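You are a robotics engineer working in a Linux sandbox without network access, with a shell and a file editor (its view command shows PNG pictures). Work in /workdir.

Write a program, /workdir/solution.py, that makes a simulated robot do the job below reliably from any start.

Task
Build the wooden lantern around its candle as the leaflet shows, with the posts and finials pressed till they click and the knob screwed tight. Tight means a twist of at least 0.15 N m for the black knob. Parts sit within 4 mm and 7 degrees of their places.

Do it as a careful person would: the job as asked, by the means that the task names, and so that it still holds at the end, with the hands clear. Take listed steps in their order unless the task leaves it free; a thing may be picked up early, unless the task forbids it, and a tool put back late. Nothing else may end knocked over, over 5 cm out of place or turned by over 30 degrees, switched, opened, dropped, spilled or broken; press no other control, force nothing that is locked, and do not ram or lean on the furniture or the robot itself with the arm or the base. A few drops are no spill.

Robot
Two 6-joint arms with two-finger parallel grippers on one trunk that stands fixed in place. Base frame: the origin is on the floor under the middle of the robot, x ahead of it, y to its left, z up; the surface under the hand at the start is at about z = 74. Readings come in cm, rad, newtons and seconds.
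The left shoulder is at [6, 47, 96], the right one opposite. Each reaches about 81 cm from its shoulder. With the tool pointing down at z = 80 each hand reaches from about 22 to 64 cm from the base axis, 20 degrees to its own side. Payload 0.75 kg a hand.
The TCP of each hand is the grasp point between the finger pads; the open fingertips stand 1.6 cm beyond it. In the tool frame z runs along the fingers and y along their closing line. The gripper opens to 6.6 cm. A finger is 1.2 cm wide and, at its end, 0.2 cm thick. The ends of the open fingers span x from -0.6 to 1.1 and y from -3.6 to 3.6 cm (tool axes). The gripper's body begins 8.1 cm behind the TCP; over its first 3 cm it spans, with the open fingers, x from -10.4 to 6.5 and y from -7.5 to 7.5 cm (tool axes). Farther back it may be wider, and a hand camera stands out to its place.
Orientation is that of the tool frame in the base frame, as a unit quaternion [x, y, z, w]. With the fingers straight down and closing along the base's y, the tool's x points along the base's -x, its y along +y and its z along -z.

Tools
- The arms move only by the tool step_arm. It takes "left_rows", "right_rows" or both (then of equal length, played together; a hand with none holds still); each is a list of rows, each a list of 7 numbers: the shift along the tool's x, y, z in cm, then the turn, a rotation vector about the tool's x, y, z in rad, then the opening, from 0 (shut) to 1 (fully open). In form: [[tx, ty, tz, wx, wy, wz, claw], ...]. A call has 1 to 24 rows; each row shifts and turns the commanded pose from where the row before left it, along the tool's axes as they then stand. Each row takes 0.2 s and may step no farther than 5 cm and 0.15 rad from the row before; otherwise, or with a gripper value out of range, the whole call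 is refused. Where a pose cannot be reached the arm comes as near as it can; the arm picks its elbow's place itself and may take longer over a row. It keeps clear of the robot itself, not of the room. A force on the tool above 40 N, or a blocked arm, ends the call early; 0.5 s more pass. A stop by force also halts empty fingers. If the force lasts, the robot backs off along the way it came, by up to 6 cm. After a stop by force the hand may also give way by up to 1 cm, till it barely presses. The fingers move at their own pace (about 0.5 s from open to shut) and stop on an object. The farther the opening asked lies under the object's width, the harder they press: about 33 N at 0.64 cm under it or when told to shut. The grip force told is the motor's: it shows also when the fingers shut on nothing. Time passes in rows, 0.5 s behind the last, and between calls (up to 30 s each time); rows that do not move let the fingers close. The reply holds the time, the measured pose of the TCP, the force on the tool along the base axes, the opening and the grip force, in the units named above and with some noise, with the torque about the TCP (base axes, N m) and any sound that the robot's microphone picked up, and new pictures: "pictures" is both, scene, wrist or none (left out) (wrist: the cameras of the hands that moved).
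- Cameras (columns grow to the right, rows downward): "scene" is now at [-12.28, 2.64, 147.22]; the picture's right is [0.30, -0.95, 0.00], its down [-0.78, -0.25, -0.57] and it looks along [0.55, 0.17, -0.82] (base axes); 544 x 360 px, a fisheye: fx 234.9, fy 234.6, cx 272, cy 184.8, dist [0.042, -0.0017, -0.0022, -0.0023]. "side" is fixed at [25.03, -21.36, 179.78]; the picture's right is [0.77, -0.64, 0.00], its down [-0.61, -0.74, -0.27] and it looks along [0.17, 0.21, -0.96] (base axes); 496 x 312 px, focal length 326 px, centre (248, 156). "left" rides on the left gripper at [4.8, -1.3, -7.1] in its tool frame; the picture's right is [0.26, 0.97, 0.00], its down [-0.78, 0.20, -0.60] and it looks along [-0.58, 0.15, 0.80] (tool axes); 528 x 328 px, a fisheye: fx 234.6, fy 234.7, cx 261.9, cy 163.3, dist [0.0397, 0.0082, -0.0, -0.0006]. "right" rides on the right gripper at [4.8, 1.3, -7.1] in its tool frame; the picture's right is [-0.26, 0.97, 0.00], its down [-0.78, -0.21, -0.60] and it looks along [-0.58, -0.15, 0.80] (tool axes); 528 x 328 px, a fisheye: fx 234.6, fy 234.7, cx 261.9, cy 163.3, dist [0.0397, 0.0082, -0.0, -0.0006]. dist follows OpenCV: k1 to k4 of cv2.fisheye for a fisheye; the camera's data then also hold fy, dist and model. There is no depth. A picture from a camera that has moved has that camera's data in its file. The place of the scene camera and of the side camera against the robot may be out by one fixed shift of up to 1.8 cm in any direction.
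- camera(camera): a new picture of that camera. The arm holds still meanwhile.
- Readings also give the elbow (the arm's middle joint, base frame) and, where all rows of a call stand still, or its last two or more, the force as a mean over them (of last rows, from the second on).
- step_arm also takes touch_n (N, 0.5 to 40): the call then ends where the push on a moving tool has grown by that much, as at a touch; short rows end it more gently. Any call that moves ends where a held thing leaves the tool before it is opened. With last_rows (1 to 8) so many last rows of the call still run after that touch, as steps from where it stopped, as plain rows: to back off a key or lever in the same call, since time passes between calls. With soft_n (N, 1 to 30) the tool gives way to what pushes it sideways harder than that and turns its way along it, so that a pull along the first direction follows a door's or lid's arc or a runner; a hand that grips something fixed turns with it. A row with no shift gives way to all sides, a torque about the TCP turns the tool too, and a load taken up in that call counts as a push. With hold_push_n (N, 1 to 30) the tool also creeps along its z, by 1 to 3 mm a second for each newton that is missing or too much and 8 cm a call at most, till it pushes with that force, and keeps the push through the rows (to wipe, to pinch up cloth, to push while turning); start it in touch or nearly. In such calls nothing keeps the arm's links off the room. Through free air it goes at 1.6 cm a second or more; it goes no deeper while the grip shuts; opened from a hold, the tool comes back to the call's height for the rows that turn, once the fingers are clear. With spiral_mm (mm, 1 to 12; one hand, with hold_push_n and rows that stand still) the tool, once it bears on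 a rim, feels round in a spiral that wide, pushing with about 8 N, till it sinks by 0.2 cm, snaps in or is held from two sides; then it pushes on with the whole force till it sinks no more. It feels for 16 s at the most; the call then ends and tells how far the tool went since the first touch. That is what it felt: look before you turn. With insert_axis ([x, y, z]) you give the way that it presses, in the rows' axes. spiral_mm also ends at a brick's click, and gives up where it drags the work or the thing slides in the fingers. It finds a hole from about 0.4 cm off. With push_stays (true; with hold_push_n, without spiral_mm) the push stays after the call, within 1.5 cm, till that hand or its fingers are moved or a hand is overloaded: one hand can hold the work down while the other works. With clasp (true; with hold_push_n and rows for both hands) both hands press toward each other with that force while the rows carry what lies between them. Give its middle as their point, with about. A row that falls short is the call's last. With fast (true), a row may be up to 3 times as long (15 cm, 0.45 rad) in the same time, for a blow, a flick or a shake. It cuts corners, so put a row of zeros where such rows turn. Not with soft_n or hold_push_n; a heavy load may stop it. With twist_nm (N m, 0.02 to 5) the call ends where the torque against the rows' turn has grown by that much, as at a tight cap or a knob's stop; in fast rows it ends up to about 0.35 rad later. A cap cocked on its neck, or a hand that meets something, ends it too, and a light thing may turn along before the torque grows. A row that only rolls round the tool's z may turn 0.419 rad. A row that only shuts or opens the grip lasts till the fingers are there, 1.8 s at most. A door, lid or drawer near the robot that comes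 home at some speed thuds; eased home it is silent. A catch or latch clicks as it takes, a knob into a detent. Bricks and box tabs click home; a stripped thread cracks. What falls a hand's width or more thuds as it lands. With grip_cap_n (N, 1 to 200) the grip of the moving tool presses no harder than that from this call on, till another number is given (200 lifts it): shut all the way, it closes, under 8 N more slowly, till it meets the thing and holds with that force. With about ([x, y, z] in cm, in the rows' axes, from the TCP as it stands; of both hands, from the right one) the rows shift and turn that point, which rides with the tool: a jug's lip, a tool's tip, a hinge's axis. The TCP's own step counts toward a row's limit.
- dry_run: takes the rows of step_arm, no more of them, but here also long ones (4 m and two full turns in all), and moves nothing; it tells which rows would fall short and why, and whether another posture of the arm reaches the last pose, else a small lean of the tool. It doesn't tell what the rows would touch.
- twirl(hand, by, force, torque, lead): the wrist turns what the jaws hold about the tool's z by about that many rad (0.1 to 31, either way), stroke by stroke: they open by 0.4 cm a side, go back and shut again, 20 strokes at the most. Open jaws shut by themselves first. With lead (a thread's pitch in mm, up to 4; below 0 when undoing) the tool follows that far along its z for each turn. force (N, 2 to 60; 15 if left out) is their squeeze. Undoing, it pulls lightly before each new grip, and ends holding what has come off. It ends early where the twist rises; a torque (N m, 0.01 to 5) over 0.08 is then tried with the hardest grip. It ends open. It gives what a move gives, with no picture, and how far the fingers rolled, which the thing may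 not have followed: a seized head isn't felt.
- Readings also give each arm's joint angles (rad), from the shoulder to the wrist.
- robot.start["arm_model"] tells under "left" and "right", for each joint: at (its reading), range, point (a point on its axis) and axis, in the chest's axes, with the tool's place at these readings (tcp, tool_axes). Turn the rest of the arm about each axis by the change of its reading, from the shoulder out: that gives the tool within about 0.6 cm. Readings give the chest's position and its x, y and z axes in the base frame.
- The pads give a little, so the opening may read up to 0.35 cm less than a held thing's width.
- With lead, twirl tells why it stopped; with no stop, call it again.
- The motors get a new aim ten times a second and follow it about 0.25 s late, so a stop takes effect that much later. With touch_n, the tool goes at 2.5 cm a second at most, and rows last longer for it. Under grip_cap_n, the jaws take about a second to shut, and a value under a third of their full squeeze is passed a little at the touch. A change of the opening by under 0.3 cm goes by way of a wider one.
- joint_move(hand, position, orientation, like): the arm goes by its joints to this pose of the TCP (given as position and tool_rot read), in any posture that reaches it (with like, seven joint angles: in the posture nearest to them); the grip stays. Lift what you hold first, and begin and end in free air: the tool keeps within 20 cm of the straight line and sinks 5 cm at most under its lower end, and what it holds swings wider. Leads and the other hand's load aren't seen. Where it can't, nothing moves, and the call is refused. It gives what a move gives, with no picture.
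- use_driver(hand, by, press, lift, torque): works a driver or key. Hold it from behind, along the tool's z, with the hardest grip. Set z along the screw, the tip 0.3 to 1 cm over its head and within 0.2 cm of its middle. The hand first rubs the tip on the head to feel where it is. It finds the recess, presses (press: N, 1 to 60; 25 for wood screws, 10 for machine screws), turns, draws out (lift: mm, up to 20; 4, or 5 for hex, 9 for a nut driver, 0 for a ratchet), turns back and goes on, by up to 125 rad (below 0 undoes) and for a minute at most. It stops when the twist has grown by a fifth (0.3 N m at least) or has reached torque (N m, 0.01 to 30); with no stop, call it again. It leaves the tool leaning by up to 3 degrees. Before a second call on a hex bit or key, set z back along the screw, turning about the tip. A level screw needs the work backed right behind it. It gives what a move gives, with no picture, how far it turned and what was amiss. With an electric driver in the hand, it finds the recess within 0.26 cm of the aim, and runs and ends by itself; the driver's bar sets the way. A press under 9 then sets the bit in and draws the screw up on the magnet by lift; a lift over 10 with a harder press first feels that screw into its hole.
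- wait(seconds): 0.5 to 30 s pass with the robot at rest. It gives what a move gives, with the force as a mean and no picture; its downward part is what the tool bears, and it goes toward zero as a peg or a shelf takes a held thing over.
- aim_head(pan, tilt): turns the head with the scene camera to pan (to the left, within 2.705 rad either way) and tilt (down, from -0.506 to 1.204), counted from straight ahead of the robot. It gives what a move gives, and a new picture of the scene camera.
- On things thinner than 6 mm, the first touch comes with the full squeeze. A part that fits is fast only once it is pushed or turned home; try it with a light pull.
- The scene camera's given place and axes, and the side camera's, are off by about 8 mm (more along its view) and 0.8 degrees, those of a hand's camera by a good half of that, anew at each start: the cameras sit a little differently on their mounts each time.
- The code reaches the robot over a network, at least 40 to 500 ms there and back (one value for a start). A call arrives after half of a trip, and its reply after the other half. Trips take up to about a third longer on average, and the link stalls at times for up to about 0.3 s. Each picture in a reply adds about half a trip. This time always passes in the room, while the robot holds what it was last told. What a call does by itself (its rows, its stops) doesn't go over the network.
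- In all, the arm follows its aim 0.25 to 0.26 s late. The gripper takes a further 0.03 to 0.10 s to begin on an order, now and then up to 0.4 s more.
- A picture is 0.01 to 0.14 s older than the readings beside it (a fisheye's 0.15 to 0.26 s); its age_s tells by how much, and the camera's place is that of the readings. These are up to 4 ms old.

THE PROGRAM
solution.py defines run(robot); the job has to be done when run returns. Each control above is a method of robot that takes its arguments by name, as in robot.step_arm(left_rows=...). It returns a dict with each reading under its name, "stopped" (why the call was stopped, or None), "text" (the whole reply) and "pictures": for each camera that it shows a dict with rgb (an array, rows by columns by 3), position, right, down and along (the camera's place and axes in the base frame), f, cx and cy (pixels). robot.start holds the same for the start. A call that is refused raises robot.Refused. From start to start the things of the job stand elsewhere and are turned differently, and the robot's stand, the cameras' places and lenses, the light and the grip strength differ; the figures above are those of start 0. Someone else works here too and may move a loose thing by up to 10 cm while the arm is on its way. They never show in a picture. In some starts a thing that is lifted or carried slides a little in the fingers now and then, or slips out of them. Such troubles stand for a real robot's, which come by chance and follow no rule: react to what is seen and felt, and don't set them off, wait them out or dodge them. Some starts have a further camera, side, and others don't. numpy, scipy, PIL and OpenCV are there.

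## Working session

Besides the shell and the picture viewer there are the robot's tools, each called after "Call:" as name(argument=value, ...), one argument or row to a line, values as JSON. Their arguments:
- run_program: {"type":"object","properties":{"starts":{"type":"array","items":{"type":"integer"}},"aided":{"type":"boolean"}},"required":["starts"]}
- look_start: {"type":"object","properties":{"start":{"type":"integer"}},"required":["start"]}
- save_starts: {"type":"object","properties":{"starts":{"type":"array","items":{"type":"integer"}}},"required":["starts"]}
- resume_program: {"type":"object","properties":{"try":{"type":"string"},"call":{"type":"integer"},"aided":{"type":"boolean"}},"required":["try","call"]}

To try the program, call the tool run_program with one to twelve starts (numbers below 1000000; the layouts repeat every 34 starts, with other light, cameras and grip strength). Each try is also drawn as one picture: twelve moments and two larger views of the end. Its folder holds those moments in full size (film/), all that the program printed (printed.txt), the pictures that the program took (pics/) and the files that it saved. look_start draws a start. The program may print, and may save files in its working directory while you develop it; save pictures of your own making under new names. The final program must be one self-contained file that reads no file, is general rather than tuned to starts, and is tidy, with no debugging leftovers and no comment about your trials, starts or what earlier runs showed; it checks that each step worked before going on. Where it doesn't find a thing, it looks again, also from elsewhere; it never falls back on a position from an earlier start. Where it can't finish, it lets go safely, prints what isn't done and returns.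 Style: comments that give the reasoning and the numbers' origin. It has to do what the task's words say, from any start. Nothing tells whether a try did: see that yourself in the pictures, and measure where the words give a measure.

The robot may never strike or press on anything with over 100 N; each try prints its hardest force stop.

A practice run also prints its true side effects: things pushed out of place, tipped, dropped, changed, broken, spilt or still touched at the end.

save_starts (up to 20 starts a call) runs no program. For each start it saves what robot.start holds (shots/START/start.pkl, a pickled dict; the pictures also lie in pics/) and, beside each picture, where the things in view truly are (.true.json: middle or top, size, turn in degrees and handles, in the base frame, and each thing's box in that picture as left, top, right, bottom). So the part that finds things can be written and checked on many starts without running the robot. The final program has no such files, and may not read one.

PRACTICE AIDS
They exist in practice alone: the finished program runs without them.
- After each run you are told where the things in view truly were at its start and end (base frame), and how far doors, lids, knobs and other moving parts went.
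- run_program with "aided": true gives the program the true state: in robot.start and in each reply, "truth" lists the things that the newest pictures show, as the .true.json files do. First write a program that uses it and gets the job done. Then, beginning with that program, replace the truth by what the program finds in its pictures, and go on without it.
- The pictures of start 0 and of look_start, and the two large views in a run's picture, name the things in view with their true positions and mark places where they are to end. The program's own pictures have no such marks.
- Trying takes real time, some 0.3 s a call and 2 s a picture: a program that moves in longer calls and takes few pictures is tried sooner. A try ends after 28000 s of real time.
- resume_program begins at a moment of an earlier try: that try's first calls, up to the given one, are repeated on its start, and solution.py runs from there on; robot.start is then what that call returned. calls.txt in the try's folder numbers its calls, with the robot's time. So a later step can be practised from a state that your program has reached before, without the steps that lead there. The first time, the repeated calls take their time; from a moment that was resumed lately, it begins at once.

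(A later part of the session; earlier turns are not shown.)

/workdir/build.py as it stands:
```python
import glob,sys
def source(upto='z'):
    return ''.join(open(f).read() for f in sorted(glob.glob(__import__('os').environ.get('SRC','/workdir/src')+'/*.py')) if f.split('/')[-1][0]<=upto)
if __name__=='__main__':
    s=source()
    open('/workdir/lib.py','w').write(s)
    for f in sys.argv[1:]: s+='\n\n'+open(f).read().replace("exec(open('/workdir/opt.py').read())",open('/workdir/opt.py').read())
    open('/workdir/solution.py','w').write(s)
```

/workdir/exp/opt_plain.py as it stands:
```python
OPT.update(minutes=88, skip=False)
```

Call:
run_program(
  starts=[119,163,114,117],
  aided=true,
)

```text
start 119: the program crashed; ended at 0 s after 0 calls; force stops 0; side effects: none; picture: runs/029_start119/film.png
truly, at the start (base frame, cm): lantern base middle [59.4, 6.7, 75.3], turned -109.0 degrees; candle dish middle [64.4, -44.8, 74.7], turned -165.0 degrees; battery candle middle [35.5, -22.0, 78.9], turned 66.0 degrees; cross panel middle [44.0, 39.5, 80.9], turned -90.0 degrees; cross panel middle [49.2, 39.5, 80.9], turned -90.0 degrees; cross panel middle [54.4, 39.5, 80.9], turned -90.0 degrees; cross panel middle [59.6, 39.5, 80.9], turned -90.0 degrees; roof plate middle [37.8, 2.2, 77.9], turned 141.0 degrees; large roof block middle [42.9, -16.2, 75.1], turned -90.0 degrees; medium roof block middle [48.0, -29.9, 75.1], turned 50.0 degrees; small roof block middle [29.6, -10.7, 74.6], turned -16.0 degrees; white bead middle [38.0, 15.2, 74.9], turned 170.0 degrees; corner post middle [44.0, 26.5, 82.0], turned -90.0 degrees; corner post middle [49.2, 26.5, 82.0], turned -90.0 degrees; corner post middle [54.4, 26.5, 82.0], turned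 -90.0 degrees; corner post middle [59.6, 26.5, 82.0], turned -90.0 degrees
truly, at the end (base frame, cm): lantern base middle [59.4, 6.7, 75.3], turned -109.0 degrees; candle dish middle [64.4, -44.8, 74.7], turned -165.0 degrees; battery candle middle [35.5, -22.0, 78.9], turned 66.0 degrees; cross panel middle [44.0, 39.5, 80.9], turned -90.0 degrees; cross panel middle [49.2, 39.5, 80.9], turned -90.0 degrees; cross panel middle [54.4, 39.5, 80.9], turned -90.0 degrees; cross panel middle [59.6, 39.5, 80.9], turned -90.0 degrees; roof plate middle [37.8, 2.2, 77.9], turned 141.0 degrees; large roof block middle [42.9, -16.2, 75.1], turned -90.0 degrees; medium roof block middle [48.0, -29.9, 75.1], turned 50.0 degrees; small roof block middle [29.6, -10.7, 74.6], turned -16.0 degrees; white bead middle [38.0, 15.2, 74.9], turned 170.0 degrees; corner post middle [44.0, 26.5, 82.0], turned -90.0 degrees; corner post middle [49.2, 26.5, 82.0], turned -90.0 degrees; corner post middle [54.4, 26.5, 82.0], turned -90.0 degrees; corner post middle [59.6, 26.5, 82.0], turned -90.0 degrees
Traceback (most recent call last):
  File "solution.py", line 2698, in <module>
    hook(Fitter, 'caught', lambda *a: OPT.update(bias=0), lambda r, f, h, s: s.screwed and log('CAUGHT', r))
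    ^^^^
NameError: name 'hook' is not defined

start 163: the program crashed; ended at 0 s after 0 calls; force stops 0; side effects: none; picture: runs/029_start163/film.png
truly, at the start (base frame, cm): lantern base middle [46.9, 7.8, 75.3], turned -176.0 degrees; candle dish middle [50.5, -28.9, 75.2], turned 38.0 degrees; battery candle middle [44.9, -43.9, 78.4], turned -94.0 degrees; cross panel middle [44.2, 40.0, 80.9], turned -80.0 degrees; cross panel middle [49.3, 40.9, 80.9], turned -80.0 degrees; cross panel middle [54.5, 41.9, 80.9], turned -80.0 degrees; cross panel middle [59.6, 42.8, 80.9], turned -80.0 degrees; roof plate middle [54.2, -15.3, 79.6], turned 6.0 degrees; large roof block middle [33.1, -3.6, 74.6], turned 63.0 degrees; medium roof block middle [43.0, -17.7, 75.1], turned 68.0 degrees; small roof block middle [30.2, -26.9, 74.6], turned 170.0 degrees; white bead middle [63.9, 36.6, 75.4], turned 102.0 degrees; corner post middle [46.5, 27.2, 82.0], turned -80.0 degrees; corner post middle [51.6, 28.1, 82.0], turned -80.0 degrees; corner post middle [56.8, 29.1, 82.0], turned -80.0 degrees; corner post middle [61.9, 30.0, 82.0], turned -80.0 degrees
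truly, at the end (base frame, cm): lantern base middle [46.9, 7.8, 75.3], turned -176.0 degrees; candle dish middle [50.5, -28.9, 75.2], turned 38.0 degrees; battery candle middle [44.9, -43.9, 78.4], turned -94.0 degrees; cross panel middle [44.2, 40.0, 80.9], turned -80.0 degrees; cross panel middle [49.3, 40.9, 80.9], turned -80.0 degrees; cross panel middle [54.5, 41.9, 80.9], turned -80.0 degrees; cross panel middle [59.6, 42.8, 80.9], turned -80.0 degrees; roof plate middle [54.2, -15.3, 79.6], turned 6.0 degrees; large roof block middle [33.1, -3.6, 74.6], turned 63.0 degrees; medium roof block middle [43.0, -17.7, 75.1], turned 68.0 degrees; small roof block middle [30.2, -26.9, 74.6], turned 170.0 degrees; white bead middle [63.9, 36.6, 75.4], turned 102.0 degrees; corner post middle [46.5, 27.2, 82.0], turned -80.0 degrees; corner post middle [51.6, 28.1, 82.0], turned -80.0 degrees; corner post middle [56.8, 29.1, 82.0], turned -80.0 degrees; corner post middle [61.9, 30.0, 82.0], turned -80.0 degrees
Traceback (most recent call last):
  File "solution.py", line 2698, in <module>
    hook(Fitter, 'caught', lambda *a: OPT.update(bias=0), lambda r, f, h, s: s.screwed and log('CAUGHT', r))
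    ^^^^
NameError: name 'hook' is not defined

start 114: the program crashed; ended at 0 s after 0 calls; force stops 0; side effects: none; picture: runs/029_start114/film.png
truly, at the start (base frame, cm): lantern base middle [52.0, 10.4, 75.3], turned -169.0 degrees; candle dish middle [57.2, -7.5, 74.7], turned 97.0 degrees; battery candle middle [49.2, -31.3, 78.9], turned 0.0 degrees; cross panel middle [46.7, 43.1, 80.9], turned -90.0 degrees; cross panel middle [51.9, 43.1, 80.9], turned -90.0 degrees; cross panel middle [57.1, 43.2, 80.9], turned -90.0 degrees; cross panel middle [62.3, 43.2, 80.9], turned -90.0 degrees; roof plate middle [61.3, -23.5, 79.5], turned 180.0 degrees; large roof block middle [34.1, 1.8, 74.6], turned 166.0 degrees; medium roof block middle [35.8, -6.2, 74.6], turned -80.0 degrees; small roof block middle [30.0, -25.9, 74.6], turned -29.0 degrees; white bead middle [40.3, 11.5, 74.9], turned -135.0 degrees; corner post middle [46.8, 30.1, 82.0], turned -90.0 degrees; corner post middle [52.0, 30.1, 82.0], turned -90.0 degrees; corner post middle [57.2, 30.2, 82.0], turned -90.0 degrees; corner post middle [62.4, 30.2, 82.0], turned -90.0 degrees
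truly, at the end (base frame, cm): lantern base middle [52.0, 10.4, 75.3], turned -169.0 degrees; candle dish middle [57.2, -7.5, 74.7], turned 97.0 degrees; battery candle middle [49.2, -31.3, 78.9], turned 0.0 degrees; cross panel middle [46.7, 43.1, 80.9], turned -90.0 degrees; cross panel middle [51.9, 43.1, 80.9], turned -90.0 degrees; cross panel middle [57.1, 43.2, 80.9], turned -90.0 degrees; cross panel middle [62.3, 43.2, 80.9], turned -90.0 degrees; roof plate middle [61.3, -23.5, 79.5], turned 180.0 degrees; large roof block middle [34.1, 1.8, 74.6], turned 166.0 degrees; medium roof block middle [35.8, -6.2, 74.6], turned -80.0 degrees; small roof block middle [30.0, -25.9, 74.6], turned -29.0 degrees; white bead middle [40.3, 11.5, 74.9], turned -135.0 degrees; corner post middle [46.8, 30.1, 82.0], turned -90.0 degrees; corner post middle [52.0, 30.1, 82.0], turned -90.0 degrees; corner post middle [57.2, 30.2, 82.0], turned -90.0 degrees; corner post middle [62.4, 30.2, 82.0], turned -90.0 degrees
Traceback (most recent call last):
  File "solution.py", line 2698, in <module>
    hook(Fitter, 'caught', lambda *a: OPT.update(bias=0), lambda r, f, h, s: s.screwed and log('CAUGHT', r))
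    ^^^^
NameError: name 'hook' is not defined

start 117: the program crashed; ended at 0 s after 0 calls; force stops 0; side effects: none; picture: runs/029_start117/film.png
truly, at the start (base frame, cm): lantern base middle [56.4, -7.3, 75.3], turned 88.0 degrees; candle dish middle [45.1, -56.6, 74.7], turned 137.0 degrees; battery candle middle [77.6, -48.1, 78.4], turned -73.0 degrees; cross panel middle [45.9, 28.9, 80.9], turned -98.0 degrees; cross panel middle [51.1, 28.2, 80.9], turned -98.0 degrees; cross panel middle [56.2, 27.5, 80.9], turned -98.0 degrees; cross panel middle [61.4, 26.8, 80.9], turned -98.0 degrees; roof plate middle [47.9, -35.8, 79.2], turned -174.0 degrees; large roof block middle [38.3, -0.2, 74.6], turned -150.0 degrees; medium roof block middle [35.6, -47.3, 75.1], turned -84.0 degrees; small roof block middle [57.3, -40.9, 75.1], turned -40.0 degrees; white bead middle [37.2, 33.9, 75.4], turned -92.0 degrees; corner post middle [44.1, 16.0, 82.0], turned -98.0 degrees; corner post middle [49.3, 15.3, 82.0], turned -98.0 degrees; corner post middle [54.4, 14.6, 82.0], turned -98.0 degrees; corner post middle [59.6, 13.9, 82.0], turned -98.0 degrees
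truly, at the end (base frame, cm): lantern base middle [56.4, -7.3, 75.3], turned 88.0 degrees; candle dish middle [45.1, -56.6, 74.7], turned 137.0 degrees; battery candle middle [77.6, -48.1, 78.4], turned -73.0 degrees; cross panel middle [45.9, 28.9, 80.9], turned -98.0 degrees; cross panel middle [51.1, 28.2, 80.9], turned -98.0 degrees; cross panel middle [56.2, 27.5, 80.9], turned -98.0 degrees; cross panel middle [61.4, 26.8, 80.9], turned -98.0 degrees; roof plate middle [47.9, -35.8, 79.2], turned -174.0 degrees; large roof block middle [38.3, -0.2, 74.6], turned -150.0 degrees; medium roof block middle [35.6, -47.3, 75.1], turned -84.0 degrees; small roof block middle [57.3, -40.9, 75.1], turned -40.0 degrees; white bead middle [37.2, 33.9, 75.4], turned -92.0 degrees; corner post middle [44.1, 16.0, 82.0], turned -98.0 degrees; corner post middle [49.3, 15.3, 82.0], turned -98.0 degrees; corner post middle [54.4, 14.6, 82.0], turned -98.0 degrees; corner post middle [59.6, 13.9, 82.0], turned -98.0 degrees
Traceback (most recent call last):
  File "solution.py", line 2698, in <module>
    hook(Fitter, 'caught', lambda *a: OPT.update(bias=0), lambda r, f, h, s: s.screwed and log('CAUGHT', r))
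    ^^^^
NameError: name 'hook' is not defined
```

```bash
cd /workdir; mv opt.py exp/inject.py; cp exp/opt_plain.py opt.py; python build.py harness.py exp/inject.py; cd /tmp && python -c "import runpy; print(runpy.run_path('/workdir/solution.py')['OPT'])"
```

```text
{'minutes': 42, 'skip': False, 'steps': 18}
```

Call:
run_program(
  starts=[119,163,114,117],
  aided=true,
)

```text
start 119: the program ran to its end; ended at 904 s after 507 calls; force stops 0; side effects: none; picture: runs/030_start119/film.png
truly, at the start (base frame, cm): lantern base middle [59.4, 6.7, 75.3], turned -109.0 degrees; candle dish middle [64.4, -44.8, 74.7], turned -165.0 degrees; battery candle middle [35.5, -22.0, 78.9], turned 66.0 degrees; cross panel middle [44.0, 39.5, 80.9], turned -90.0 degrees; cross panel middle [49.2, 39.5, 80.9], turned -90.0 degrees; cross panel middle [54.4, 39.5, 80.9], turned -90.0 degrees; cross panel middle [59.6, 39.5, 80.9], turned -90.0 degrees; roof plate middle [37.8, 2.2, 77.9], turned 141.0 degrees; large roof block middle [42.9, -16.2, 75.1], turned -90.0 degrees; medium roof block middle [48.0, -29.9, 75.1], turned 50.0 degrees; small roof block middle [29.6, -10.7, 74.6], turned -16.0 degrees; white bead middle [38.0, 15.2, 74.9], turned 170.0 degrees; corner post middle [44.0, 26.5, 82.0], turned -90.0 degrees; corner post middle [49.2, 26.5, 82.0], turned -90.0 degrees; corner post middle [54.4, 26.5, 82.0], turned -90.0 degrees; corner post middle [59.6, 26.5, 82.0], turned -90.0 degrees
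truly, at the end (base frame, cm): lantern base middle [35.9, 3.7, 75.3], turned -100.0 degrees; candle dish middle [35.9, 3.7, 76.7], turned -98.0 degrees; battery candle middle [35.9, 3.7, 81.2], turned 8.0 degrees; cross panel middle [35.1, -1.3, 82.4], turned 170.0 degrees; cross panel middle [40.8, 2.7, 82.4], turned 80.0 degrees; cross panel middle [30.9, 4.5, 82.4], turned -100.0 degrees; cross panel middle [43.2, 28.9, 75.7], turned -137.0 degrees; roof plate middle [39.7, -52.5, 77.9], turned -30.0 degrees; large roof block middle [42.9, -16.2, 75.1], turned -90.0 degrees; medium roof block middle [48.0, -29.9, 75.1], turned 50.0 degrees; small roof block middle [29.6, -10.7, 74.6], turned -16.0 degrees; white bead middle [38.8, 53.5, 74.9], turned -129.0 degrees; corner post middle [40.0, -2.1, 82.3], turned 170.0 degrees; corner post middle [30.1, -0.4, 82.3], turned 170.0 degrees; corner post middle [41.7, 7.7, 82.3], turned -100.0 degrees; corner post middle [31.8, 9.5, 82.3], turned -100.0 degrees
Trouble: the candle is not where it was
Trouble: the left arm was stopped: stopped in row 17 (left hand): the held thing left the tool; the commanded pose is now the measured one
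Trouble: the panel is not where it was
Trouble: the panel is not to be found
Trouble: the panel is not to be found
Trouble: the panel is not to be found
Trouble: the panel is not to be found
Trouble: the panel is not to be found
Not done: panel, roof, large block, medium block, small block, bead, knob
calls 507 pics 173 cpu 52 left 7 skipped []

start 163: the program ran to its end; ended at 1124 s after 634 calls; force stops 0; side effects: none; picture: runs/030_start163/film.png
truly, at the start (base frame, cm): lantern base middle [46.9, 7.8, 75.3], turned -176.0 degrees; candle dish middle [50.5, -28.9, 75.2], turned 38.0 degrees; battery candle middle [44.9, -43.9, 78.4], turned -94.0 degrees; cross panel middle [44.2, 40.0, 80.9], turned -80.0 degrees; cross panel middle [49.3, 40.9, 80.9], turned -80.0 degrees; cross panel middle [54.5, 41.9, 80.9], turned -80.0 degrees; cross panel middle [59.6, 42.8, 80.9], turned -80.0 degrees; roof plate middle [54.2, -15.3, 79.6], turned 6.0 degrees; large roof block middle [33.1, -3.6, 74.6], turned 63.0 degrees; medium roof block middle [43.0, -17.7, 75.1], turned 68.0 degrees; small roof block middle [30.2, -26.9, 74.6], turned 170.0 degrees; white bead middle [63.9, 36.6, 75.4], turned 102.0 degrees; corner post middle [46.5, 27.2, 82.0], turned -80.0 degrees; corner post middle [51.6, 28.1, 82.0], turned -80.0 degrees; corner post middle [56.8, 29.1, 82.0], turned -80.0 degrees; corner post middle [61.9, 30.0, 82.0], turned -80.0 degrees
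truly, at the end (base frame, cm): lantern base middle [36.4, 6.9, 75.3], turned 157.0 degrees; candle dish middle [36.4, 6.9, 76.7], turned -150.0 degrees; battery candle middle [36.5, 6.9, 81.2], turned 33.0 degrees; cross panel middle [41.0, 4.9, 82.4], turned 67.0 degrees; cross panel middle [34.5, 2.3, 82.4], turned 156.0 degrees; cross panel middle [38.4, 11.5, 82.4], turned 157.0 degrees; cross panel middle [31.8, 8.9, 82.4], turned -113.0 degrees; roof plate middle [36.5, 7.0, 92.9], turned -23.0 degrees; large roof block middle [36.6, 7.0, 91.1], turned -23.0 degrees; medium roof block middle [36.5, 7.0, 92.3], turned -23.0 degrees; small roof block middle [38.0, 13.1, 91.1], turned -73.0 degrees; white bead middle [63.9, 36.6, 75.4], turned 102.0 degrees; corner post middle [39.0, 0.4, 82.3], turned -114.0 degrees; corner post middle [43.0, 9.5, 82.3], turned -24.0 degrees; corner post middle [29.8, 4.3, 82.3], turned -114.0 degrees; corner post middle [33.8, 13.5, 82.3], turned -114.0 degrees
Trouble: the candle is not where it was
Trouble: the small block does not go in
Trouble: the right hand has no room there
Trouble: no hand can bring the small block to its place
Trouble: no hand can bring the small block to its place
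Trouble: no hand can bring the small block to its place
Trouble: no hand can bring the small block to its place
Trouble: no hand can bring the small block to its place
Not done: small block, bead, knob
calls 634 pics 223 cpu 58 left 3 skipped []

start 114: the program ran to its end; ended at 1981 s after 915 calls; force stops 0; side effects: none; picture: runs/030_start114/film.png
truly, at the start (base frame, cm): lantern base middle [52.0, 10.4, 75.3], turned -169.0 degrees; candle dish middle [57.2, -7.5, 74.7], turned 97.0 degrees; battery candle middle [49.2, -31.3, 78.9], turned 0.0 degrees; cross panel middle [46.7, 43.1, 80.9], turned -90.0 degrees; cross panel middle [51.9, 43.1, 80.9], turned -90.0 degrees; cross panel middle [57.1, 43.2, 80.9], turned -90.0 degrees; cross panel middle [62.3, 43.2, 80.9], turned -90.0 degrees; roof plate middle [61.3, -23.5, 79.5], turned 180.0 degrees; large roof block middle [34.1, 1.8, 74.6], turned 166.0 degrees; medium roof block middle [35.8, -6.2, 74.6], turned -80.0 degrees; small roof block middle [30.0, -25.9, 74.6], turned -29.0 degrees; white bead middle [40.3, 11.5, 74.9], turned -135.0 degrees; corner post middle [46.8, 30.1, 82.0], turned -90.0 degrees; corner post middle [52.0, 30.1, 82.0], turned -90.0 degrees; corner post middle [57.2, 30.2, 82.0], turned -90.0 degrees; corner post middle [62.4, 30.2, 82.0], turned -90.0 degrees
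truly, at the end (base frame, cm): lantern base middle [35.7, 6.7, 75.3], turned 172.0 degrees; candle dish middle [35.7, 6.7, 76.7], turned 117.0 degrees; battery candle middle [35.7, 6.7, 81.2], turned -2.0 degrees; cross panel middle [35.0, 1.7, 82.4], turned 172.0 degrees; cross panel middle [40.6, 5.9, 82.4], turned 82.0 degrees; cross panel middle [30.8, 7.3, 82.4], turned 82.0 degrees; cross panel middle [36.5, 11.6, 82.4], turned 171.0 degrees; roof plate middle [34.8, 7.5, 93.4], turned -177.0 degrees; large roof block middle [34.9, 7.5, 91.6], turned 93.0 degrees; medium roof block middle [34.9, 7.5, 92.8], turned -177.0 degrees; small roof block middle [34.9, 7.4, 94.0], turned -178.0 degrees; white bead middle [34.9, 7.2, 95.5], turned -133.0 degrees; corner post middle [39.9, 1.0, 82.3], turned 172.0 degrees; corner post middle [30.0, 2.5, 82.3], turned -98.0 degrees; corner post middle [41.4, 10.9, 82.3], turned -98.0 degrees; corner post middle [31.5, 12.4, 82.3], turned -98.0 degrees
Trouble: the candle is not where it was
The lantern is built.
calls 915 pics 315 cpu 133 left 0 skipped []

start 117: the program ran to its end; ended at 1940 s after 1038 calls; force stops 0; side effects: none; picture: runs/030_start117/film.png
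truly, at the start (base frame, cm): lantern base middle [56.4, -7.3, 75.3], turned 88.0 degrees; candle dish middle [45.1, -56.6, 74.7], turned 137.0 degrees; battery candle middle [77.6, -48.1, 78.4], turned -73.0 degrees; cross panel middle [45.9, 28.9, 80.9], turned -98.0 degrees; cross panel middle [51.1, 28.2, 80.9], turned -98.0 degrees; cross panel middle [56.2, 27.5, 80.9], turned -98.0 degrees; cross panel middle [61.4, 26.8, 80.9], turned -98.0 degrees; roof plate middle [47.9, -35.8, 79.2], turned -174.0 degrees; large roof block middle [38.3, -0.2, 74.6], turned -150.0 degrees; medium roof block middle [35.6, -47.3, 75.1], turned -84.0 degrees; small roof block middle [57.3, -40.9, 75.1], turned -40.0 degrees; white bead middle [37.2, 33.9, 75.4], turned -92.0 degrees; corner post middle [44.1, 16.0, 82.0], turned -98.0 degrees; corner post middle [49.3, 15.3, 82.0], turned -98.0 degrees; corner post middle [54.4, 14.6, 82.0], turned -98.0 degrees; corner post middle [59.6, 13.9, 82.0], turned -98.0 degrees
truly, at the end (base frame, cm): lantern base middle [35.7, 1.3, 75.3], turned 79.0 degrees; candle dish middle [35.7, 1.3, 76.7], turned -88.0 degrees; battery candle middle [35.7, 1.3, 81.2], turned 28.0 degrees; cross panel middle [34.8, -3.6, 82.4], turned 168.0 degrees; cross panel middle [40.6, 0.4, 82.4], turned 79.0 degrees; cross panel middle [30.8, 2.3, 82.4], turned -101.0 degrees; cross panel middle [36.8, 6.2, 82.4], turned -12.0 degrees; roof plate middle [35.7, 1.3, 92.9], turned -12.0 degrees; large roof block middle [35.8, 1.3, 91.1], turned -12.0 degrees; medium roof block middle [35.7, 1.3, 92.3], turned 169.0 degrees; small roof block middle [35.7, 1.3, 93.5], turned -11.0 degrees; white bead middle [35.7, 1.2, 95.0], turned 83.0 degrees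; corner post middle [39.6, -4.6, 82.3], turned 168.0 degrees; corner post middle [29.8, -2.6, 82.3], turned 169.0 degrees; corner post middle [41.6, 5.2, 82.3], turned -102.0 degrees; corner post middle [31.8, 7.2, 82.3], turned -102.0 degrees
Trouble: the candle is not where it was
Trouble: the roof is not where it was
The lantern is built.
calls 1038 pics 368 cpu 88 left 0 skipped []
```

```bash
cd /workdir; ls; ls runs | tail -20; wc -l src/*.py; tail -60 runs/030_start163/log.txt
```

```text
build.py
bundle.pkl
cal21.pkl
cal32.pkl
cl.sh
crop.py
dev.py
dims.py
e1.py
ev.py
exl.py
exp
fake.py
harness.py
keep
kin.py
lag.py
layouts
lg.py
lib.py
lib_fake
lib_pl
lib_rp
ln.sh
lr.py
mp.py
off.py
opt.py
pall.sh
pics
pl.py
pl_old.py
pn.py
rp.py
runs
see.py
sh.py
shots
solution.py
src
start0
sub.py
sv.py
t1.py
t2.py
t20.py
t21.py
t22.py
t3.py
t4.py
t5.py
t6.py
t7.py
t8.py
tools.py
tr.py
u1.py
u10.py
u11.py
u12.py
u13.py
u14.py
u15.py
u16.py
u17.py
u18.py
u19.py
u2.py
u20.py
u21.py
u22.py
u23.py
u24.py
u25.py
u26.py
u27.py
u3.py
u30.py
u31.py
u32.py
u33.py
u4.py
u40.py
u41.py
u42.py
u43.py
u44.py
u5.py
u50.py
u51.py
u52.py
u53.py
u6.py
u60.py
u61.py
u62.py
u63.py
u64.py
u65.py
u66.py
u7.py
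u70.py
u71.py
u72.py
u73.py
u74.py
u75.py
u76.py
u77.py
u78.py
u79.py
u8.py
u80.py
u81.py
u82.py
u83.py
u84.py
u85.py
u86.py
u9.py
u90.py
u91.py
u92.py
u93.py
u94.py
u95.py
u96.py
u97.py
v
vis0.py
x.sh
028_start114
028_start115
028_start116
028_start117
028_start118
028_start119
028_start120
028_start121
028_start140
028_start141
028_start163
028_start164
029_start114
029_start117
029_start119
029_start163
030_start114
030_start117
030_start119
030_start163
   193 src/a_geometry.py
   236 src/b_shapes.py
   455 src/c_vision.py
   223 src/d_finding.py
   124 src/e_room.py
   258 src/f_hand.py
   253 src/g_bench.py
   329 src/h_plan.py
   597 src/i_job.py
  2668 total
[576 1028s] sink 0.63 up -0.02 miss -1,6,182/0,1,0
[577 1030s] sink 0.70 up -0.04 miss -2,11,110/0,2,3
[578 1032s] sink 1.00 up 0.02 miss -4,7,17/0,1,4
[579 1033s] sink 0.35 up 0.19 miss -1,17,0/4,0,6
[580 1033s] look r 0.84 medi 0.77/51 miss -2,11,0/15,-4,9 in -3,-1,-9
[581 1033s] look l 0.77 medi 0.84/41 miss -2,11,0/14,-3,9 in -3,-1,-8
[585 1038s] look r 0.85 medi 0.74/74 
[586 1038s] look l 0.80 medi 0.93/65 
[586 1038s] left medium block miss 1,1,0/-4,2,7
[586 1038s] ===== small block cpu 52 min 23
[586 1038s] plan small block right cost 3.0 tilt 0.5 open 4.6 lean 0.00 [ 29.6  -27.37  74.02] -> [35.93  6.67 92.89] q [ 0.56  1.99  0.4   1.   -2.79] [ 0.61  1.13  0.11  0.88 -0.2 ]
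[589 1047s] look r 0.91 smal 0.87/50 off [  0.     0.06 -11.25]
[592 1051s] look r 0.73 smal 0.96/51 off [ 0.11 -0.12 -2.35]
[594 1053s] look r 0.64 smal 0.85/52 off [ 0.07 -0.03  0.02]
[595 1055s] shut 3.16 200
[597 1057s] look r 0.63 smal 0.69/48  in -6,0,2
[600 1067s] look r 0.86 smal 0.92/48 miss -15,-3,457/-5,4,-8 in 1,25,3
[601 1067s] trace small block 0.82 8,0,-11,0,67,0
[601 1067s] look l 0.80 smal 0.82/33 miss -22,-19,465/-77,36,-8 in 12,10,83
[602 1070s] hover 0 miss 4,1,412/3,1,1 aim -1,1
[603 1070s] look r 0.85 smal 0.75/48 miss 6,7,410/35,-13,3 in 7,15,48
[604 1070s] look l 0.79 smal 0.74/34 miss 5,5,411/32,-11,3 in 7,14,52
[605 1073s] sink 0.64 up -0.03 miss 8,9,349/29,-11,3
[606 1075s] sink 0.70 up -0.03 miss 4,3,279/27,-13,5
[607 1076s] sink 1.00 up -0.04 miss 9,10,178/28,-13,4
[608 1078s] sink 0.54 up -0.01 miss 5,12,126/28,-13,8
[609 1078s] look r 0.81 smal 0.86/42 miss 7,14,117/61,-29,6 in 5,19,15
[610 1078s] look l 0.78 smal 0.77/32 miss 6,13,118/58,-27,7 in 7,18,18
[611 1081s] hover! 0 miss 67,23,383/37,-23,-12 aim 0,0
[612 1081s] look r 0.89 smal 0.81/47 miss 65,21,385/6,-5,-15 in 1,26,56
[613 1081s] trace small block 0.69 -1,0,-26,0,118,0
[613 1081s] look l 0.77 smal 0.71/28 miss 56,3,410/-105,47,-12 in 5,-6,179
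[614 1085s] hover! 1 miss 75,38,388/47,-29,-10 aim 0,0
[615 1085s] look r 0.86 smal 0.74/41 miss 77,47,398/35,-21,-12 in -5,-8,194
[616 1085s] trace small block 0.72 7,0,-9,0,119,0
[616 1085s] look l 0.79 smal 0.64/29 miss 67,26,401/-109,44,-10 in 10,-26,351
[617 1089s] hover! 2 miss 75,49,393/49,-27,-12 aim 0,0
[617 1089s]  X  new Trouble('the small block does not go in') < step _add2 add carry_out transfer put insert enter
[619 1091s] trace small block 0.95 9,0,-28,-1,84,1
[619 1091s] look r 0.90 smal 1.00/22 miss 31,43,669/-67,25,-10 in 29,-60,479
[620 1092s]  X  recover Trouble('the right hand has no room there') < recover put_back put travel
[621 1094s] sink 0.60 up -0.02 miss 34,43,607/-72,22,-7
[622 1095s] sink 0.60 up -0.01 miss 27,45,548/-71,22,-5
[623 1097s] sink 0.60 up -0.05 miss 31,52,485/-71,22,-4
[624 1098s] sink 0.60 up -0.00 miss 29,47,429/-70,23,-4
[625 1100s] sink 0.60 up 0.31 miss 32,52,400/-66,26,-12
[626 1101s] sink 0.60 up 0.88 miss 40,69,398/-52,16,-8
[630 1106s] look r 0.79 smal 0.00/0 off [-10.59   0.04 -19.83]
[630 1106s] left small block miss 45,81,-1891/1,2,-3
[630 1106s] ===== small block cpu 55 min 25
[630 1106s]  X  new Trouble('no hand can bring the small block to its place') < step _add2 add plan
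[630 1106s] ===== small block cpu 55 min 25
[630 1106s]  X  new Trouble('no hand can bring the small block to its place') < step _add2 add plan
[630 1106s] ===== small block cpu 56 min 25
[630 1106s]  X  new Trouble('no hand can bring the small block to its place') < step _add2 add plan
[630 1106s] ===== small block cpu 57 min 25
[630 1106s]  X  new Trouble('no hand can bring the small block to its place') < step _add2 add plan
[630 1106s] ===== small block cpu 57 min 25
[630 1106s]  X  new Trouble('no hand can bring the small block to its place') < step _add2 add plan
[634 1124s] ===== end cpu 58 min 26
```

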